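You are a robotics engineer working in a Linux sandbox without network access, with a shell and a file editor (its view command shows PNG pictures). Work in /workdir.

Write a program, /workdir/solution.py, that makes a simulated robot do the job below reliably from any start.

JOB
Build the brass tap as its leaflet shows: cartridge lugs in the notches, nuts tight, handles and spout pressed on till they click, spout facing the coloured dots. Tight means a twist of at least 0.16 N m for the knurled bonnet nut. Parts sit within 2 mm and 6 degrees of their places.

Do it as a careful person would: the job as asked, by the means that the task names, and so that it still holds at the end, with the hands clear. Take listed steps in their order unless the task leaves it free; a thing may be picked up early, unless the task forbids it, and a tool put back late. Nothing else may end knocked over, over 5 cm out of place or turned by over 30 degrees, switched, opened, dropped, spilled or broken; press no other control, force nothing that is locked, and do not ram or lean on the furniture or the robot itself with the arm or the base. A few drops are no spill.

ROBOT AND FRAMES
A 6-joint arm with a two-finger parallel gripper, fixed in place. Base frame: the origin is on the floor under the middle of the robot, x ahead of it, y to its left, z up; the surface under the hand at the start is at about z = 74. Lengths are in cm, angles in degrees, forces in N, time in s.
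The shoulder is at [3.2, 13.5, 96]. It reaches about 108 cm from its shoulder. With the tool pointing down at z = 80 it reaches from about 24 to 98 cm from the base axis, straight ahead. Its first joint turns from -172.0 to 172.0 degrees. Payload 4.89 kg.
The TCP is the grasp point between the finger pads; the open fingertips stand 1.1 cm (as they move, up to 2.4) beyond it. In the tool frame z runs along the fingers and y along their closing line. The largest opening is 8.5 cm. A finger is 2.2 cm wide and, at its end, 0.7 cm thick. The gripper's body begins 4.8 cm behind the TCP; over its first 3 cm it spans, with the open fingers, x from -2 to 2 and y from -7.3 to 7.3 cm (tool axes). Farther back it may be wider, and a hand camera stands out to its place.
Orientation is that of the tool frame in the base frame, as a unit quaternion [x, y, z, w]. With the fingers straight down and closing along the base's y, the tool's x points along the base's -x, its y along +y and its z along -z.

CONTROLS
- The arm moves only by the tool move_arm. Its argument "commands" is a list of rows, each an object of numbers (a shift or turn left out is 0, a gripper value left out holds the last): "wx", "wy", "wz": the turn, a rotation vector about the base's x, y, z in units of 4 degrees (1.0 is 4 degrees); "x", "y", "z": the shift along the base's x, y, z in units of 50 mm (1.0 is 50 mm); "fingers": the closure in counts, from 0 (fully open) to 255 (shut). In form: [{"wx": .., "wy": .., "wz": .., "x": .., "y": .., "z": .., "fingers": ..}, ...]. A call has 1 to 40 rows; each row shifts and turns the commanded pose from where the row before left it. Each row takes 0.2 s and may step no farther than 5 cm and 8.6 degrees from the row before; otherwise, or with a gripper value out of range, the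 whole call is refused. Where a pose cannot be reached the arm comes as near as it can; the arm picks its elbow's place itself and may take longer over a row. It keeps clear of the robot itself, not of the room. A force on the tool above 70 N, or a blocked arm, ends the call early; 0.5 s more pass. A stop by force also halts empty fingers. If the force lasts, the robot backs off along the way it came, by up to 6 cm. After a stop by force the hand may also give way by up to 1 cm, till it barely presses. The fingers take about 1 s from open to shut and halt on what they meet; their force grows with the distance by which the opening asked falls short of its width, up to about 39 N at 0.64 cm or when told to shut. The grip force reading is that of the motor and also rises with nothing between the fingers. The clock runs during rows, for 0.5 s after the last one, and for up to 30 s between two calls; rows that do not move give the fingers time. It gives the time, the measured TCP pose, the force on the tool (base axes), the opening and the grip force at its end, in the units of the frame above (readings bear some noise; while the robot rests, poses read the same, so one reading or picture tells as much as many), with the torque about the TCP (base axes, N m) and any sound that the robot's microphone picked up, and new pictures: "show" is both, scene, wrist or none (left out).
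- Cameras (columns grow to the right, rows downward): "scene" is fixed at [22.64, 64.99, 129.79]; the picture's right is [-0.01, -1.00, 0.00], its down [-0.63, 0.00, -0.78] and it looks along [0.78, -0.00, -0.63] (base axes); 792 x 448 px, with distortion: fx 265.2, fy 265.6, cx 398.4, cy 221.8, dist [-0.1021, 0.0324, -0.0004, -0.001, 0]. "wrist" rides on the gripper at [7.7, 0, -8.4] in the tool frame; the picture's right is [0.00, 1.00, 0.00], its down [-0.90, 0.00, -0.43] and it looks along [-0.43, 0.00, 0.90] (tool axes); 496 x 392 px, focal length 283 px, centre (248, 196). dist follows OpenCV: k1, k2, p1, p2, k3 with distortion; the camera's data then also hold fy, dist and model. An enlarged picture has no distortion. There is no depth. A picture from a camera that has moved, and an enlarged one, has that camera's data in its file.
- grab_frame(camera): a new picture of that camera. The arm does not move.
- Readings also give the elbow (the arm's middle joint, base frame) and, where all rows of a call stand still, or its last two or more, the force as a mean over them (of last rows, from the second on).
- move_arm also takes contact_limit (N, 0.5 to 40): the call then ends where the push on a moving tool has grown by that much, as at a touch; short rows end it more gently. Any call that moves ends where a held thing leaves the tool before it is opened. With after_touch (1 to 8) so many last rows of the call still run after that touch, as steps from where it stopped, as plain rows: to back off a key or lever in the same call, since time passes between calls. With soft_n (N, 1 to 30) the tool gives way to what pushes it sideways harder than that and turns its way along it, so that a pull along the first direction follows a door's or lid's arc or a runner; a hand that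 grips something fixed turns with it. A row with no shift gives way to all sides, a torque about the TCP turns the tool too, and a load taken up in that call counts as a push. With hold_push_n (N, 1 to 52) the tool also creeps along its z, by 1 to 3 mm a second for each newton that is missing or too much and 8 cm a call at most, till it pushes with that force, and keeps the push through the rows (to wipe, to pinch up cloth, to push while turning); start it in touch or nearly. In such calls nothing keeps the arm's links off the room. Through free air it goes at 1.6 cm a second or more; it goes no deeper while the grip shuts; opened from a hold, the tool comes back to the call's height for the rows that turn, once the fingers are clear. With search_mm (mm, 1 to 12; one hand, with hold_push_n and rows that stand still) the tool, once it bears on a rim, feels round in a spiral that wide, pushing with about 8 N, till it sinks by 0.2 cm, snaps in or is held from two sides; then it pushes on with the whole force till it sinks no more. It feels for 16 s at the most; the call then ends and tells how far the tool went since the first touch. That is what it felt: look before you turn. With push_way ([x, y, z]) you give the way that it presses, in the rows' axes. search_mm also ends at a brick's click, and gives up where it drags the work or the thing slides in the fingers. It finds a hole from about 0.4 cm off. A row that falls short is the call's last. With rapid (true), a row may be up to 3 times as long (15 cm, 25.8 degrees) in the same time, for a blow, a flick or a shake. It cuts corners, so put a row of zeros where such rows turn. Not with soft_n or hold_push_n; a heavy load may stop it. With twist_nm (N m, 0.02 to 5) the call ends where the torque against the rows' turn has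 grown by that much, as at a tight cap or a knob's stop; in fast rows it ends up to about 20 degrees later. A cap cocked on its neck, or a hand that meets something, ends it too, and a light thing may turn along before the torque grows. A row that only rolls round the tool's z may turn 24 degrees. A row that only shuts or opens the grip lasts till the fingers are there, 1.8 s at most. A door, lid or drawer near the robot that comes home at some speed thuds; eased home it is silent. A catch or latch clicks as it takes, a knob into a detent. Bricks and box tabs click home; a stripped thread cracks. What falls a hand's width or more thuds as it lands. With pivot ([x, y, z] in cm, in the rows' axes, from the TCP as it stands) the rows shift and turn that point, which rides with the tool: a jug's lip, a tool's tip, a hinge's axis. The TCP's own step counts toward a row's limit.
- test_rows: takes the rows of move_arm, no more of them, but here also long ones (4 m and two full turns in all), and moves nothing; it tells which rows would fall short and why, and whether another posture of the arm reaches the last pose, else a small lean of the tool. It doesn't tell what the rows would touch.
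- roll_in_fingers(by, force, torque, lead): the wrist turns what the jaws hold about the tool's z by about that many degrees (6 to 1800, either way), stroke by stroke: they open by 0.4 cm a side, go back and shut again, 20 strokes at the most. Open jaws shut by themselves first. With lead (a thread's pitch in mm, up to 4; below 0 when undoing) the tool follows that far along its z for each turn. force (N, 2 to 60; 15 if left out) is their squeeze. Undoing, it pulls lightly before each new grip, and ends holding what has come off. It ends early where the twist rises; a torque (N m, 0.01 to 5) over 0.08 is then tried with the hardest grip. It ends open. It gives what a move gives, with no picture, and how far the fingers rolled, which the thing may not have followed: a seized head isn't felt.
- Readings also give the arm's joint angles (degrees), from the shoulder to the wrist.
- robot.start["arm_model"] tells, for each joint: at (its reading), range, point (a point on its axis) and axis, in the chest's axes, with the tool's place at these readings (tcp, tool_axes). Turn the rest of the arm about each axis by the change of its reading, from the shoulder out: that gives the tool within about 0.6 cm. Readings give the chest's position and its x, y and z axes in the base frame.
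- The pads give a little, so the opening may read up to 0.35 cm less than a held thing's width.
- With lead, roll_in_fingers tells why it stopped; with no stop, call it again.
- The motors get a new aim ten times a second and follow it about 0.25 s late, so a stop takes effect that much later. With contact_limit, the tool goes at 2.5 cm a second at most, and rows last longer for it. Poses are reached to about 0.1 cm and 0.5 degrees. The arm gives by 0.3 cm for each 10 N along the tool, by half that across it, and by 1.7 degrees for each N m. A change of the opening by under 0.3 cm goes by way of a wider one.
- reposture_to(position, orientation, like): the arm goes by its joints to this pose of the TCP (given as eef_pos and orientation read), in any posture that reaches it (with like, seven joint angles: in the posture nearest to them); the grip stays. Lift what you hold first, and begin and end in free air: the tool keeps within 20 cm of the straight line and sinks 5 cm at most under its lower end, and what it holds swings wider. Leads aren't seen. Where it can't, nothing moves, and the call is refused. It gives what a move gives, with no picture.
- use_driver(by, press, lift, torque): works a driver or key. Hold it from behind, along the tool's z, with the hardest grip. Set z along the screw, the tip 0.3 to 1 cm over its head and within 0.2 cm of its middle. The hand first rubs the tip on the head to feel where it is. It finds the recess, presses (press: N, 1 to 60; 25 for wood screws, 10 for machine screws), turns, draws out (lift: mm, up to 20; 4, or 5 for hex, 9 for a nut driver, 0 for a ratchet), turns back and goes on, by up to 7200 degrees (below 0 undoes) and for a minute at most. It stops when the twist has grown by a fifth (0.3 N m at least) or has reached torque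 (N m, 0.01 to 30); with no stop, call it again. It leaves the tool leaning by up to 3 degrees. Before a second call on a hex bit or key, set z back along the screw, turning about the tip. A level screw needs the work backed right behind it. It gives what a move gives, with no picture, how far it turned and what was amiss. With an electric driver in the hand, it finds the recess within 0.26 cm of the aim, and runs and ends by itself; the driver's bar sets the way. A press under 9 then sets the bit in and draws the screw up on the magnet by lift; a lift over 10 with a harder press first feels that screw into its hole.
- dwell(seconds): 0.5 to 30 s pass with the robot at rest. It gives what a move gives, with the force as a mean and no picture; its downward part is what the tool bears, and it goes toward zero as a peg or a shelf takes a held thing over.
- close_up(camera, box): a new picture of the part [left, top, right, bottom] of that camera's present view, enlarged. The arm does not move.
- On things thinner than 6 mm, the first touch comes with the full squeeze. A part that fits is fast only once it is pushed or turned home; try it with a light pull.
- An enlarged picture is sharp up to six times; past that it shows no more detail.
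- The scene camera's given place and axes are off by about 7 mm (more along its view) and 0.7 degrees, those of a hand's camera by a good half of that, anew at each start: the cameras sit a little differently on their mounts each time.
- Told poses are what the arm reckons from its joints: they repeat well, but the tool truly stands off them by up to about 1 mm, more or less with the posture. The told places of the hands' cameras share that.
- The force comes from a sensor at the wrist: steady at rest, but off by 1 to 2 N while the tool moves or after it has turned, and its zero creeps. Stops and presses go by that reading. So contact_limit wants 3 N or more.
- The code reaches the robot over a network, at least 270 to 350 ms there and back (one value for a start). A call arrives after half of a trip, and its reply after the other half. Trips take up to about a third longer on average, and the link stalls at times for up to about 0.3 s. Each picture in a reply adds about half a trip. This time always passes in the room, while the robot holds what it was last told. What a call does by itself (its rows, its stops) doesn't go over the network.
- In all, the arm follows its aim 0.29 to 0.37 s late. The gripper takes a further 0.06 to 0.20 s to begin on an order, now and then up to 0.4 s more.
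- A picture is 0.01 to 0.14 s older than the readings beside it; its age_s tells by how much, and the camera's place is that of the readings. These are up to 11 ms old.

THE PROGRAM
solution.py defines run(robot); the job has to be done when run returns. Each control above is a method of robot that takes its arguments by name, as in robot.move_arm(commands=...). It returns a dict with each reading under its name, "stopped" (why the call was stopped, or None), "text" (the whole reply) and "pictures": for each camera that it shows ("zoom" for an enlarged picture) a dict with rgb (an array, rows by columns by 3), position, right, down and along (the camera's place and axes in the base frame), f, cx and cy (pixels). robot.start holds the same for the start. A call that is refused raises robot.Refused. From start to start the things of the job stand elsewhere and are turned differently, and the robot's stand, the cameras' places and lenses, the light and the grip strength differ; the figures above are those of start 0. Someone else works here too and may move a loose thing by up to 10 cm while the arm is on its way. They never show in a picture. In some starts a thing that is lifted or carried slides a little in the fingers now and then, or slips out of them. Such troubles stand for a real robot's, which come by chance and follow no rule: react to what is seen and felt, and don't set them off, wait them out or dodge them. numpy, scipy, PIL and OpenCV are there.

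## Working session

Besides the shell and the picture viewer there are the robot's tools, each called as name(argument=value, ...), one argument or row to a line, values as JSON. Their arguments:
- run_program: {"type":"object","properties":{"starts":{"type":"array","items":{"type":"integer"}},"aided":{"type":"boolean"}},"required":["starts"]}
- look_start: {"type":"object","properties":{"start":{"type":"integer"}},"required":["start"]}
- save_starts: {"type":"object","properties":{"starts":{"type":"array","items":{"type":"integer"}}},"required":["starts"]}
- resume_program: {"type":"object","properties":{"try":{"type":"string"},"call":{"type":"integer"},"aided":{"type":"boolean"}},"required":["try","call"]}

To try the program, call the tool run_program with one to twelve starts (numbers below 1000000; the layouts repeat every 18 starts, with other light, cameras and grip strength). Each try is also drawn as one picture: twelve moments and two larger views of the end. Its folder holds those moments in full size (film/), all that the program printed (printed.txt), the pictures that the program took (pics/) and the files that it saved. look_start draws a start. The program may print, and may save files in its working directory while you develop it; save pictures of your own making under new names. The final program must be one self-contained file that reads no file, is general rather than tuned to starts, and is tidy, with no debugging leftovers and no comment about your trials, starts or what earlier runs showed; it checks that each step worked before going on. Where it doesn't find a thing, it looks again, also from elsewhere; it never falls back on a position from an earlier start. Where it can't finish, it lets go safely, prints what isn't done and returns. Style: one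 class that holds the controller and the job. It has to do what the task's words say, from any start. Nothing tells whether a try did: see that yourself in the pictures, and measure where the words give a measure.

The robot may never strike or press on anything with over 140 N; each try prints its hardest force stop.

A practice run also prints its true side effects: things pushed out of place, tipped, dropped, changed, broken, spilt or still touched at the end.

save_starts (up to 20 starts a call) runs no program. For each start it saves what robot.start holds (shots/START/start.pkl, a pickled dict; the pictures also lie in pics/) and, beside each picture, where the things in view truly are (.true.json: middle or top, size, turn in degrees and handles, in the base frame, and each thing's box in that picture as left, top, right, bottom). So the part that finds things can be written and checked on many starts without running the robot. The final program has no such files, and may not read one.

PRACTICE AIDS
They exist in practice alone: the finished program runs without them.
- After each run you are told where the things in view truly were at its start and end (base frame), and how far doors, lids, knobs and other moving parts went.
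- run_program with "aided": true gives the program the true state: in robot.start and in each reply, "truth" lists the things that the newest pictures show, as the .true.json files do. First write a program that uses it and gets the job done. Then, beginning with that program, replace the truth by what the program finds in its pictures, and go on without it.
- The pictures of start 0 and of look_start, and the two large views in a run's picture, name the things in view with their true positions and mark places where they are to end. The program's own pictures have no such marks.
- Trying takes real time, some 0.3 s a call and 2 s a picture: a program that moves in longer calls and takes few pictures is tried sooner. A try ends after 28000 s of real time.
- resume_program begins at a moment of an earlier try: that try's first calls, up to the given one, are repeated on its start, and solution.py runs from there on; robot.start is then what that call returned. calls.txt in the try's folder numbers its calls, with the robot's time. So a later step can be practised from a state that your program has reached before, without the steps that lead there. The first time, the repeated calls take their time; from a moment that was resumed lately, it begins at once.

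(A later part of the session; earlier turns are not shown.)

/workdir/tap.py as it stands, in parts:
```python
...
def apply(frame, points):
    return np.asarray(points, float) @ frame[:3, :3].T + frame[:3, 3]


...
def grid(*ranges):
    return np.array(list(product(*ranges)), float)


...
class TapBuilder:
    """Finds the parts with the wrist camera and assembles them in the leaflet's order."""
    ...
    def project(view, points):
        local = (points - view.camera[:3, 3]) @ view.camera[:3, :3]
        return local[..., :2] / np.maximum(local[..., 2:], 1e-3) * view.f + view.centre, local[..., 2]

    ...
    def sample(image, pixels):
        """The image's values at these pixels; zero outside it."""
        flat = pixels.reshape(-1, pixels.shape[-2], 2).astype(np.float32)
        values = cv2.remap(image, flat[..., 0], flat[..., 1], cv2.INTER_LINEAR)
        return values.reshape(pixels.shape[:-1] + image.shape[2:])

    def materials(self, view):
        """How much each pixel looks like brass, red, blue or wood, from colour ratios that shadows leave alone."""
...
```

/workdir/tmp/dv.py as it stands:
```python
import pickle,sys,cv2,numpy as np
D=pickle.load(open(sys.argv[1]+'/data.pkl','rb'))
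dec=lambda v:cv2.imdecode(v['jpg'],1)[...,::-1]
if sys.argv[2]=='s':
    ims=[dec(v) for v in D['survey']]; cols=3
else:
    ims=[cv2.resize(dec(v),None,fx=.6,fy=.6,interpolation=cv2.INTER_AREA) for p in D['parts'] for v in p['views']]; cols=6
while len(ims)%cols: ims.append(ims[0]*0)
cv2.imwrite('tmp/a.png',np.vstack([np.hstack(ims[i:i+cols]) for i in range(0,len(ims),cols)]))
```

run_program(
  starts=[24,25,27,30,32,33,34,35],
  aided=true,
)

```text
start 24: the program ran to its end; ended at 153 s after 92 calls; force stops 0; side effects: none; picture: runs/019_start24/film.png
truly, at the start (base frame, cm): red valve cartridge middle [74.2, 40.4, 78.0], turned -88.0 degrees; blue valve cartridge middle [76.7, 16.4, 78.0], turned -83.0 degrees; spout collar middle [77.4, -24.0, 76.2], turned 41.0 degrees; knurled bonnet nut middle [70.7, 21.7, 76.0], turned 4.0 degrees; red tap handle middle [76.7, 45.8, 76.7], turned 36.0 degrees; knurled bonnet nut middle [86.7, 37.5, 74.8], turned -135.0 degrees; blue tap handle middle [58.3, 46.0, 76.7], turned 93.0 degrees; brass spout middle [63.7, -15.4, 77.3], turned 99.0 degrees; tap body middle [61.9, 11.5, 79.7], turned -90.0 degrees; grey parts board middle [67.9, 11.5, 75.2], turned -90.0 degrees
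truly, at the end (base frame, cm): red valve cartridge middle [74.2, 40.4, 78.0], turned -88.0 degrees; blue valve cartridge middle [76.7, 16.4, 78.0], turned -83.0 degrees; spout collar middle [77.4, -24.0, 76.2], turned 41.0 degrees; knurled bonnet nut middle [70.7, 21.7, 76.0], turned 4.0 degrees; red tap handle middle [76.7, 45.8, 76.7], turned 36.0 degrees; blue tap handle middle [58.3, 46.0, 76.7], turned 93.0 degrees; brass spout middle [63.7, -15.4, 77.3], turned 99.0 degrees; red napkin middle [66.2, 63.0, 75.5], its own corners [[71.1, 66.9, 74.1], [76.5, 61.6, 74.1], [61.4, 53.1, 74.6], [58.0, 73.2, 74.1]], 35% lying open; tap body middle [61.9, 11.5, 79.7], turned -90.0 degrees; grey parts board middle [67.9, 11.5, 75.2], turned -90.0 degrees
found True [61.97 11.14 73.94] [ 0.    0.   -0.12]
cal True [62.003 11.563 73.988] [0.   0.   0.29] [-0.147  0.027 -0.181] [ 0.07  0.5  -0.27] [ 0.05  0.01 -0.  ] 0.733651194
cpu 4.571469362

start 25: the program ran to its end; ended at 142 s after 88 calls; force stops 0; side effects: none; picture: runs/019_start25/film.png
truly, at the start (base frame, cm): red valve cartridge middle [48.4, 44.9, 78.0], turned 62.0 degrees; blue valve cartridge middle [46.3, 30.7, 76.8], turned -39.0 degrees; spout collar middle [71.4, 22.9, 76.2], turned 42.0 degrees; knurled bonnet nut middle [47.1, 37.0, 75.6], turned -125.0 degrees; red tap handle middle [62.4, 33.5, 76.7], turned -22.0 degrees; knurled bonnet nut middle [57.0, 50.2, 76.0], turned 175.0 degrees; blue tap handle middle [70.5, 16.6, 76.7], turned -94.0 degrees; brass spout middle [58.7, -10.4, 77.3], turned 99.0 degrees; tap body middle [56.9, 16.5, 79.7], turned -90.0 degrees; grey parts board middle [62.9, 16.5, 75.2], turned -90.0 degrees; tap leaflet middle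 [90.7, 12.9, 87.3], turned -90.0 degrees
truly, at the end (base frame, cm): red valve cartridge middle [48.4, 44.9, 78.0], turned 62.0 degrees; blue valve cartridge middle [46.3, 30.7, 76.8], turned -39.0 degrees; knurled bonnet nut middle [47.1, 37.0, 75.6], turned -125.0 degrees; red tap handle middle [62.4, 33.5, 76.7], turned -22.0 degrees; knurled bonnet nut middle [57.0, 50.2, 76.0], turned 175.0 degrees; blue tap handle middle [70.5, 16.6, 76.7], turned -94.0 degrees; brass spout middle [58.7, -10.4, 77.3], turned 99.0 degrees; red napkin middle [61.2, 68.0, 75.5], its own corners [[66.1, 71.9, 74.1], [71.5, 66.6, 74.1], [56.4, 58.1, 74.6], [53.0, 78.2, 74.1]], 35% lying open; tap body middle [56.9, 16.5, 79.7], turned -90.0 degrees; grey parts board middle [62.9, 16.5, 75.2], turned -90.0 degrees
found True [57.29 16.52 73.94] [0.   0.   0.02]
cal True [56.857 16.66  73.998] [0.   0.   0.19] [ 0.183 -0.386  0.364] [-0.31 -0.08  0.02] [-0.03  0.06  0.02] 0.7431609379999999
cpu 4.709384375

start 27: the program ran to its end; ended at 144 s after 87 calls; force stops 0; side effects: none; picture: runs/019_start27/film.png
truly, at the start (base frame, cm): red valve cartridge middle [82.4, 21.5, 78.0], turned 76.0 degrees; blue valve cartridge middle [60.2, 31.3, 78.0], turned -74.0 degrees; spout collar middle [83.9, -22.3, 76.2], turned 48.0 degrees; knurled bonnet nut middle [84.7, 26.7, 76.0], turned -65.0 degrees; red tap handle middle [68.2, 27.6, 76.7], turned 31.0 degrees; knurled bonnet nut middle [60.2, 41.2, 76.0], turned -59.0 degrees; blue tap handle middle [82.7, 12.4, 76.7], turned -33.0 degrees; brass spout middle [68.7, -20.5, 77.3], turned 99.0 degrees
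truly, at the end (base frame, cm): blue valve cartridge middle [60.2, 31.3, 78.0], turned -74.0 degrees; knurled bonnet nut middle [60.2, 41.2, 76.0], turned -59.0 degrees; blue tap handle middle [82.7, 12.4, 76.7], turned -33.0 degrees; red napkin middle [71.2, 58.0, 75.5], its own corners [[76.1, 61.8, 74.1], [81.5, 56.6, 74.1], [66.4, 48.1, 74.6], [63.0, 68.2, 74.1]], 35% lying open; tap body middle [66.9, 6.5, 79.7], turned -90.0 degrees; grey parts board middle [72.9, 6.5, 75.2], turned -90.0 degrees
found True [67.08  6.5  73.94] [ 0.    0.   -0.31]
cal True [67.023  6.602 73.992] [ 0.    0.   -0.01] [ 0.201 -0.129 -1.037] [-0.05  0.08 -0.27] [ 0.07  0.07 -0.04] 0.72444039
cpu 4.581074481

start 30: the program ran to its end; ended at 151 s after 87 calls; force stops 0; side effects: none; picture: runs/019_start30/film.png
truly, at the start (base frame, cm): red valve cartridge middle [67.1, 41.5, 78.0], turned 72.0 degrees; blue valve cartridge middle [82.5, 33.0, 78.0], turned -147.0 degrees; spout collar middle [77.7, 10.8, 76.2], turned -87.0 degrees; knurled bonnet nut middle [54.4, 30.6, 76.0], turned 151.0 degrees; red tap handle middle [74.9, 17.5, 76.7], turned -32.0 degrees; knurled bonnet nut middle [74.7, 39.4, 76.0], turned 30.0 degrees; blue tap handle middle [84.7, 38.8, 76.1], turned 94.0 degrees; brass spout middle [63.7, -20.4, 77.3], turned 100.0 degrees
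truly, at the end (base frame, cm): red valve cartridge middle [67.1, 41.5, 78.0], turned 72.0 degrees; knurled bonnet nut middle [54.4, 30.6, 76.0], turned 151.0 degrees; knurled bonnet nut middle [74.7, 39.4, 76.0], turned 30.0 degrees; brass spout middle [63.7, -20.4, 77.3], turned 100.0 degrees; red napkin middle [66.2, 58.0, 75.5], its own corners [[71.1, 61.9, 74.1], [76.5, 56.6, 74.1], [61.4, 48.1, 74.6], [58.0, 68.2, 74.1]], 35% lying open; tap body middle [61.9, 6.5, 79.7], turned -90.0 degrees; grey parts board middle [67.9, 6.5, 75.2], turned -90.0 degrees
found True [62.01  6.42 73.94] [0.   0.   0.45]
cal True [61.981  6.468 74.073] [0.   0.   0.21] [-0.22  -0.053  0.63 ] [-0.04  0.1   0.26] [-0.   -0.11 -0.01] 0.7839044129999999
cpu 4.728039234

start 32: the program ran to its end; ended at 129 s after 82 calls; force stops 0; side effects: none; picture: runs/019_start32/film.png
truly, at the start (base frame, cm): red valve cartridge middle [70.4, 16.5, 78.0], turned -139.0 degrees; blue valve cartridge middle [79.7, 26.1, 78.0], turned 124.0 degrees; spout collar middle [75.5, 6.3, 76.2], turned 148.0 degrees; knurled bonnet nut middle [53.8, 45.6, 76.0], turned -90.0 degrees; red tap handle middle [51.3, 33.7, 76.2], turned 103.0 degrees; knurled bonnet nut middle [56.8, 39.2, 76.0], turned -81.0 degrees; blue tap handle middle [75.0, 32.6, 76.7], turned 116.0 degrees; brass spout middle [63.7, -15.5, 77.3], turned 98.0 degrees; tap body middle [61.9, 11.5, 79.7], turned -90.0 degrees; grey parts board middle [67.9, 11.5, 75.2], turned -90.0 degrees; tap leaflet middle [96.2, 3.7, 87.3], turned -92.0 degrees
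truly, at the end (base frame, cm): red valve cartridge middle [70.4, 16.5, 78.0], turned -139.0 degrees; spout collar middle [75.5, 6.3, 76.2], turned 148.0 degrees; knurled bonnet nut middle [53.8, 45.6, 76.0], turned -90.0 degrees; red tap handle middle [51.3, 33.7, 76.2], turned 103.0 degrees; knurled bonnet nut middle [56.8, 39.2, 76.0], turned -81.0 degrees; brass spout middle [63.7, -15.5, 77.3], turned 98.0 degrees; red napkin middle [66.2, 63.0, 75.5], its own corners [[71.1, 66.8, 74.1], [76.5, 61.6, 74.1], [61.4, 53.1, 74.6], [58.0, 73.2, 74.1]], 35% lying open; tap body middle [61.9, 11.5, 79.7], turned -90.0 degrees; grey parts board middle [67.9, 11.5, 75.2], turned -90.0 degrees
found True [61.88 11.65 73.94] [ 0.    0.   -0.11]
cal True [61.825 11.565 73.959] [0.   0.   0.01] [ 0.115 -0.066 -0.147] [-0.03 -0.31 -0.18] [-0.12  0.05  0.01] 0.7106737930000001
cpu 4.593023798

start 33: the program ran to its end; ended at 171 s after 98 calls; force stops 0; side effects: none; picture: runs/019_start33/film.png
truly, at the start (base frame, cm): red valve cartridge middle [73.6, 15.2, 78.0], turned 2.0 degrees; blue valve cartridge middle [65.6, 40.0, 78.0], turned -104.0 degrees; spout collar middle [76.5, -5.1, 76.2], turned 75.0 degrees; knurled bonnet nut middle [51.3, 18.0, 75.4], turned 65.0 degrees; red tap handle middle [73.6, 32.6, 76.7], turned -105.0 degrees; knurled bonnet nut middle [51.1, 33.9, 75.4], turned -120.0 degrees; blue tap handle middle [53.0, 50.6, 76.7], turned 53.0 degrees; brass spout middle [63.7, -10.4, 77.3], turned 98.0 degrees; tap body middle [61.9, 16.5, 79.7], turned -90.0 degrees; grey parts board middle [67.9, 16.5, 75.2], turned -90.0 degrees
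truly, at the end (base frame, cm): red valve cartridge middle [73.6, 15.2, 78.0], turned 2.0 degrees; blue valve cartridge middle [65.6, 40.0, 78.0], turned -104.0 degrees; spout collar middle [76.5, -5.1, 76.2], turned 75.0 degrees; knurled bonnet nut middle [51.3, 18.0, 75.4], turned 65.0 degrees; knurled bonnet nut middle [51.1, 33.9, 75.4], turned -120.0 degrees; blue tap handle middle [53.0, 50.6, 76.7], turned 53.0 degrees; brass spout middle [63.7, -10.4, 77.3], turned 98.0 degrees; red napkin middle [66.2, 68.0, 75.5], its own corners [[71.1, 71.9, 74.1], [76.5, 66.6, 74.1], [61.4, 58.1, 74.6], [58.0, 78.2, 74.1]], 35% lying open; tap body middle [61.9, 16.5, 79.7], turned -90.0 degrees; grey parts board middle [67.9, 16.5, 75.2], turned -90.0 degrees
found True [61.96 16.25 73.94] [0.   0.   0.16]
cal True [61.989 16.486 73.974] [0.   0.   0.38] [ 0.227 -0.136  0.077] [-0.27  0.07 -0.46] [ 0.07 -0.04 -0.01] 0.882309424
cpu 4.697058338

start 34: the program ran to its end; ended at 139 s after 85 calls; force stops 0; side effects: none; picture: runs/019_start34/film.png
truly, at the start (base frame, cm): red valve cartridge middle [80.8, 33.1, 76.8], turned -31.0 degrees; blue valve cartridge middle [69.3, 18.7, 78.0], turned 22.0 degrees; spout collar middle [74.5, -15.3, 76.2], turned -102.0 degrees; knurled bonnet nut middle [60.3, 30.2, 76.0], turned 44.0 degrees; red tap handle middle [48.4, 28.0, 76.7], turned -81.0 degrees; knurled bonnet nut middle [58.8, 38.4, 76.0], turned -164.0 degrees; blue tap handle middle [70.8, 13.5, 76.7], turned 109.0 degrees; brass spout middle [58.7, -20.4, 77.3], turned 98.0 degrees; red napkin middle [61.2, 58.0, 75.5], its own corners [[66.1, 61.9, 74.1], [71.5, 56.6, 74.1], [56.4, 48.1, 74.6], [53.0, 68.2, 74.1]],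 35% lying open
truly, at the end (base frame, cm): red valve cartridge middle [80.8, 33.1, 76.8], turned -31.0 degrees; blue valve cartridge middle [69.3, 18.7, 78.0], turned 22.0 degrees; spout collar middle [74.5, -15.3, 76.2], turned -102.0 degrees; knurled bonnet nut middle [60.3, 30.2, 76.0], turned 44.0 degrees; red tap handle middle [48.4, 28.0, 76.7], turned -81.0 degrees; knurled bonnet nut middle [58.8, 38.4, 76.0], turned -164.0 degrees; blue tap handle middle [70.8, 13.5, 76.7], turned 109.0 degrees; brass spout middle [58.7, -20.4, 77.3], turned 98.0 degrees; red napkin middle [61.2, 58.0, 75.5], its own corners [[66.1, 61.9, 74.1], [71.5, 56.6, 74.1], [56.4, 48.1, 74.6], [53.0, 68.2, 74.1]], 35% lying open; tap body middle [56.9, 6.5, 79.7], turned -90.0 degrees; grey parts board middle [62.9, 6.5, 75.2], turned -90.0 degrees; tap leaflet middle [90.3, 4.6, 87.3], turned -92.0 degrees
found True [57.31  6.82 73.94] [0.   0.   0.02]
cal True [56.871  6.517 74.008] [0.   0.   0.04] [-0.234 -0.133 -0.606] [0.26 0.02 0.03] [-0.1   0.   -0.01] 0.746915711
cpu 4.827191768

start 35: the program ran to its end; ended at 142 s after 86 calls; force stops 0; side effects: none; picture: runs/019_start35/film.png
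truly, at the start (base frame, cm): red valve cartridge middle [36.3, 83.2, 76.8], turned -123.0 degrees; blue valve cartridge middle [44.2, 65.8, 78.0], turned -76.0 degrees; spout collar middle [70.6, 40.4, 76.2], turned -144.0 degrees; knurled bonnet nut middle [58.7, 48.9, 76.0], turned 134.0 degrees; red tap handle middle [55.3, 56.6, 76.7], turned 31.0 degrees; knurled bonnet nut middle [30.4, 86.3, 75.4], turned -178.0 degrees; blue tap handle middle [23.8, 75.6, 76.7], turned 136.0 degrees; brass spout middle [63.0, 27.0, 77.3], turned 146.0 degrees; tap body middle [42.7, 44.8, 79.7], turned -45.0 degrees; grey parts board middle [47.0, 49.1, 75.2], turned -45.0 degrees
truly, at the end (base frame, cm): red valve cartridge middle [36.3, 83.2, 76.8], turned -123.0 degrees; spout collar middle [70.6, 40.4, 76.2], turned -144.0 degrees; knurled bonnet nut middle [58.7, 48.9, 76.0], turned 134.0 degrees; red tap handle middle [55.3, 56.6, 76.7], turned 31.0 degrees; knurled bonnet nut middle [30.4, 86.3, 75.4], turned -178.0 degrees; blue tap handle middle [23.8, 75.6, 76.7], turned 136.0 degrees; brass spout middle [63.0, 27.0, 77.3], turned 146.0 degrees; red napkin middle [9.3, 84.3, 75.5], its own corners [[10.1, 90.5, 74.1], [17.6, 90.6, 74.1], [13.0, 73.9, 74.6], [-3.7, 85.7, 74.1]], 35% lying open; grey parts board middle [47.0, 49.1, 75.2], turned -45.0 degrees; tap leaflet middle [67.1, 69.0, 87.3], turned -43.0 degrees; tap body middle [42.7, 44.8, 79.7], turned -45.0 degrees
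found True [42.74 45.1  73.94] [ 0.    0.   44.98]
cal True [42.756 44.945 74.095] [ 0.    0.   45.15] [0.128 0.118 0.311] [ 0.38 -0.33 -0.11] [0.08 0.04 0.02] 0.6919492159999999
cpu 4.5570237890000005
```

```bash
cd /workdir && python3 tmp/dv.py runs/018_start28 s; du -sh runs
```

```text
549M	runs
```

View /workdir/tmp/a.png

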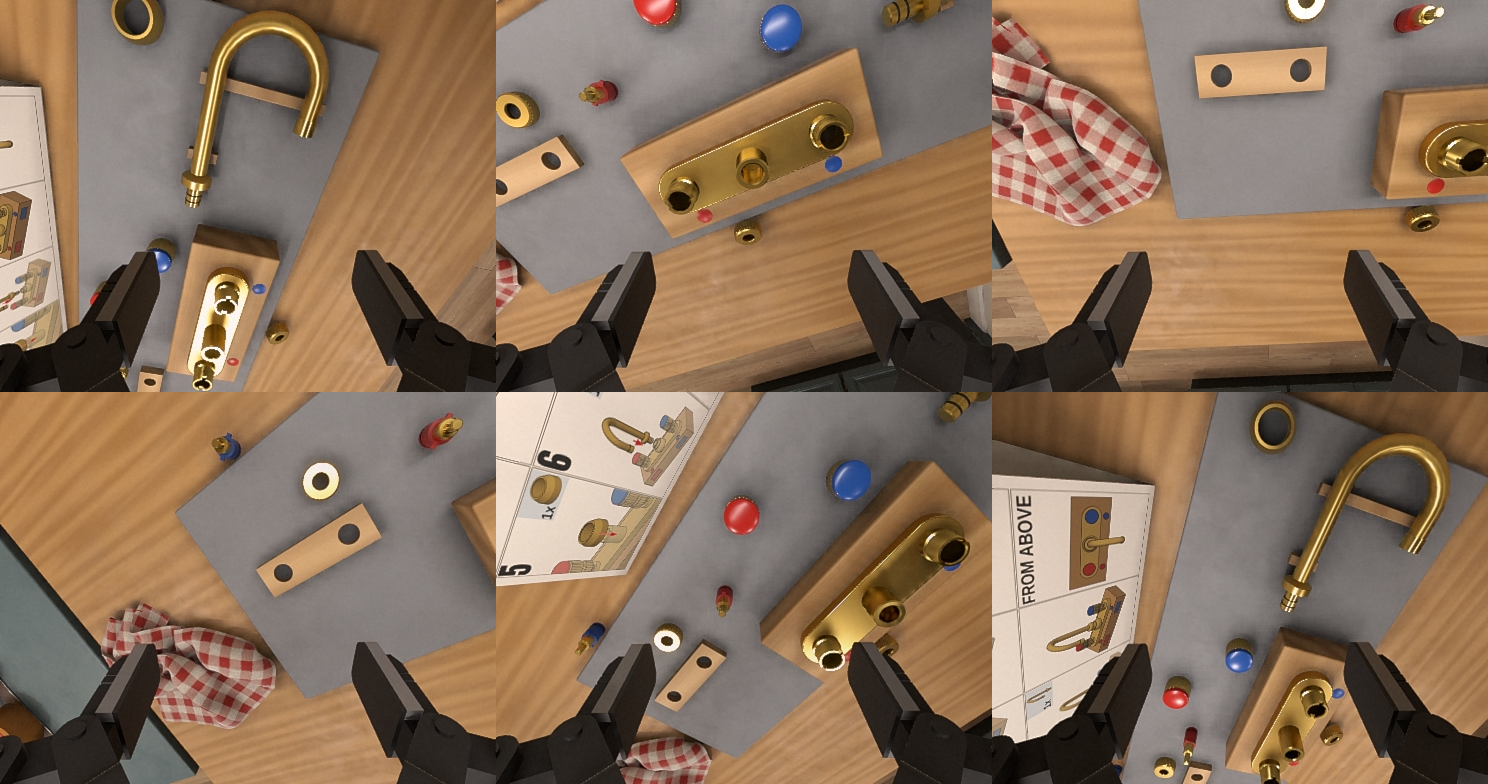

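```bash
cd /workdir
cat > tmp/ds.py <<'E'
import pickle,glob,sys,cv2,numpy as np,os
sys.path.insert(0,'/workdir')
from tap import *
import tap as T
RUNS={int(p.split('start')[1].split('/')[0]):p for p in glob.glob('/workdir/runs/01[789]_*/data.pkl')}
class Fake:
    def __init__(s,st): s.start=st
ST=pickle.load(open('/workdir/shots/0/start.pkl','rb'))
def view(v):
    d=dict(v); d['rgb']=cv2.imdecode(d.pop('jpg'),1); d['cache']={}; return Record(**d)
_b=None
def load(s):
    global _b
    D=pickle.load(open(RUNS[s],'rb'))
    b=TapBuilder(Fake(ST)); b.tap=D['tap']; b.camera_fix=D['fix']
    D['survey']=[view(v) for v in D['survey']]; b.first_view=D['survey'][0]
    for p in D['parts']:
        p['views']=[view(v) for v in p['views']]
        n=p['truth']['name']; p['kind']=[k for k in ('cartridge','nut','handle','collar','spout') if k in n][0]
        p['colour']='red' if n.startswith('red') else 'blue' if n.startswith('blue') else None
    pts=apply(b.tap,grid(range(-8,21,2),range(-36,37,2),(1.2,)))
    S=np.vstack([b.sample(v.rgb,b.project(v,pts)[0]) for v in D['survey']]).astype(np.float32); S=S[S.min(1)>15]
    L=np.log(S+3); b.white=np.median(L-L.mean(1,keepdims=True),0); D['grey']=np.median(S,0)
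    return b,D
def mont(ims,cols,name='/workdir/tmp/a.png',scale=1):
    ims=[cv2.resize(np.ascontiguousarray(i),None,fx=scale,fy=scale,interpolation=cv2.INTER_AREA) for i in ims]
    while len(ims)%cols: ims.append(ims[0]*0)
    cv2.imwrite(name,np.vstack([np.hstack(ims[i:i+cols]) for i in range(0,len(ims),cols)])[...,::-1])
E
cat > tmp/t1.py <<'E'
from ds import *
ims=[]
for s in sorted(RUNS):
    b,D=load(s); print(s,b.white.round(2),D['grey'],round(D['survey'][0].f,1))
    if s in (18,20,22,24,25,33):
        for v in (D['survey'][3],D['survey'][1]):
            m=b.materials(v); ims+= [v.rgb,(np.stack([np.maximum(m['red'],m['brass']),m['brass'],m['blue']],-1)*255+m['wood'][...,None]*40).clip(0,255).astype(np.uint8)]
mont(ims,4,scale=.75)
E
cd tmp && python3 t1.py
```

```text
18 [ 0.03  0.01 -0.04] [153. 146. 133.] 283.1
19 [ 0.01  0.01 -0.01] [133. 129. 117.] 283.1
20 [ 0.03  0.01 -0.04] [126. 119. 105.] 283.1
21 [ 0.02  0.02 -0.05] [123. 119. 105.] 283.1
22 [ 0.04  0.02 -0.06] [117. 113. 100.] 283.1
23 [ 0.02  0.02 -0.04] [142. 135. 120.] 283.1
24 [ 0.04  0.01 -0.05] [161. 149. 135.] 283.1
25 [ 0.02  0.02 -0.04] [138. 134. 119.] 283.1
26 [ 0.05  0.01 -0.06] [127. 118. 104.] 283.1
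27 [ 0.06  0.02 -0.08] [122. 114.  95.] 283.1
28 [ 0.04 -0.01 -0.03] [133. 123. 114.] 283.1
29 [ 0.06  0.02 -0.08] [142. 134. 114.] 283.1
30 [ 0.03  0.   -0.02] [118. 111. 100.] 283.1
31 [ 0.04  0.   -0.04] [147.5 137.  123. ] 283.1
32 [ 0.04  0.01 -0.04] [140. 133. 118.] 283.1
33 [ 0.01  0.   -0.01] [144.5 140.  130. ] 283.1
34 [ 0.06 -0.   -0.05] [137. 125. 109.] 283.1
35 [ 0.01  0.01 -0.02] [126. 123. 111.] 283.1
```

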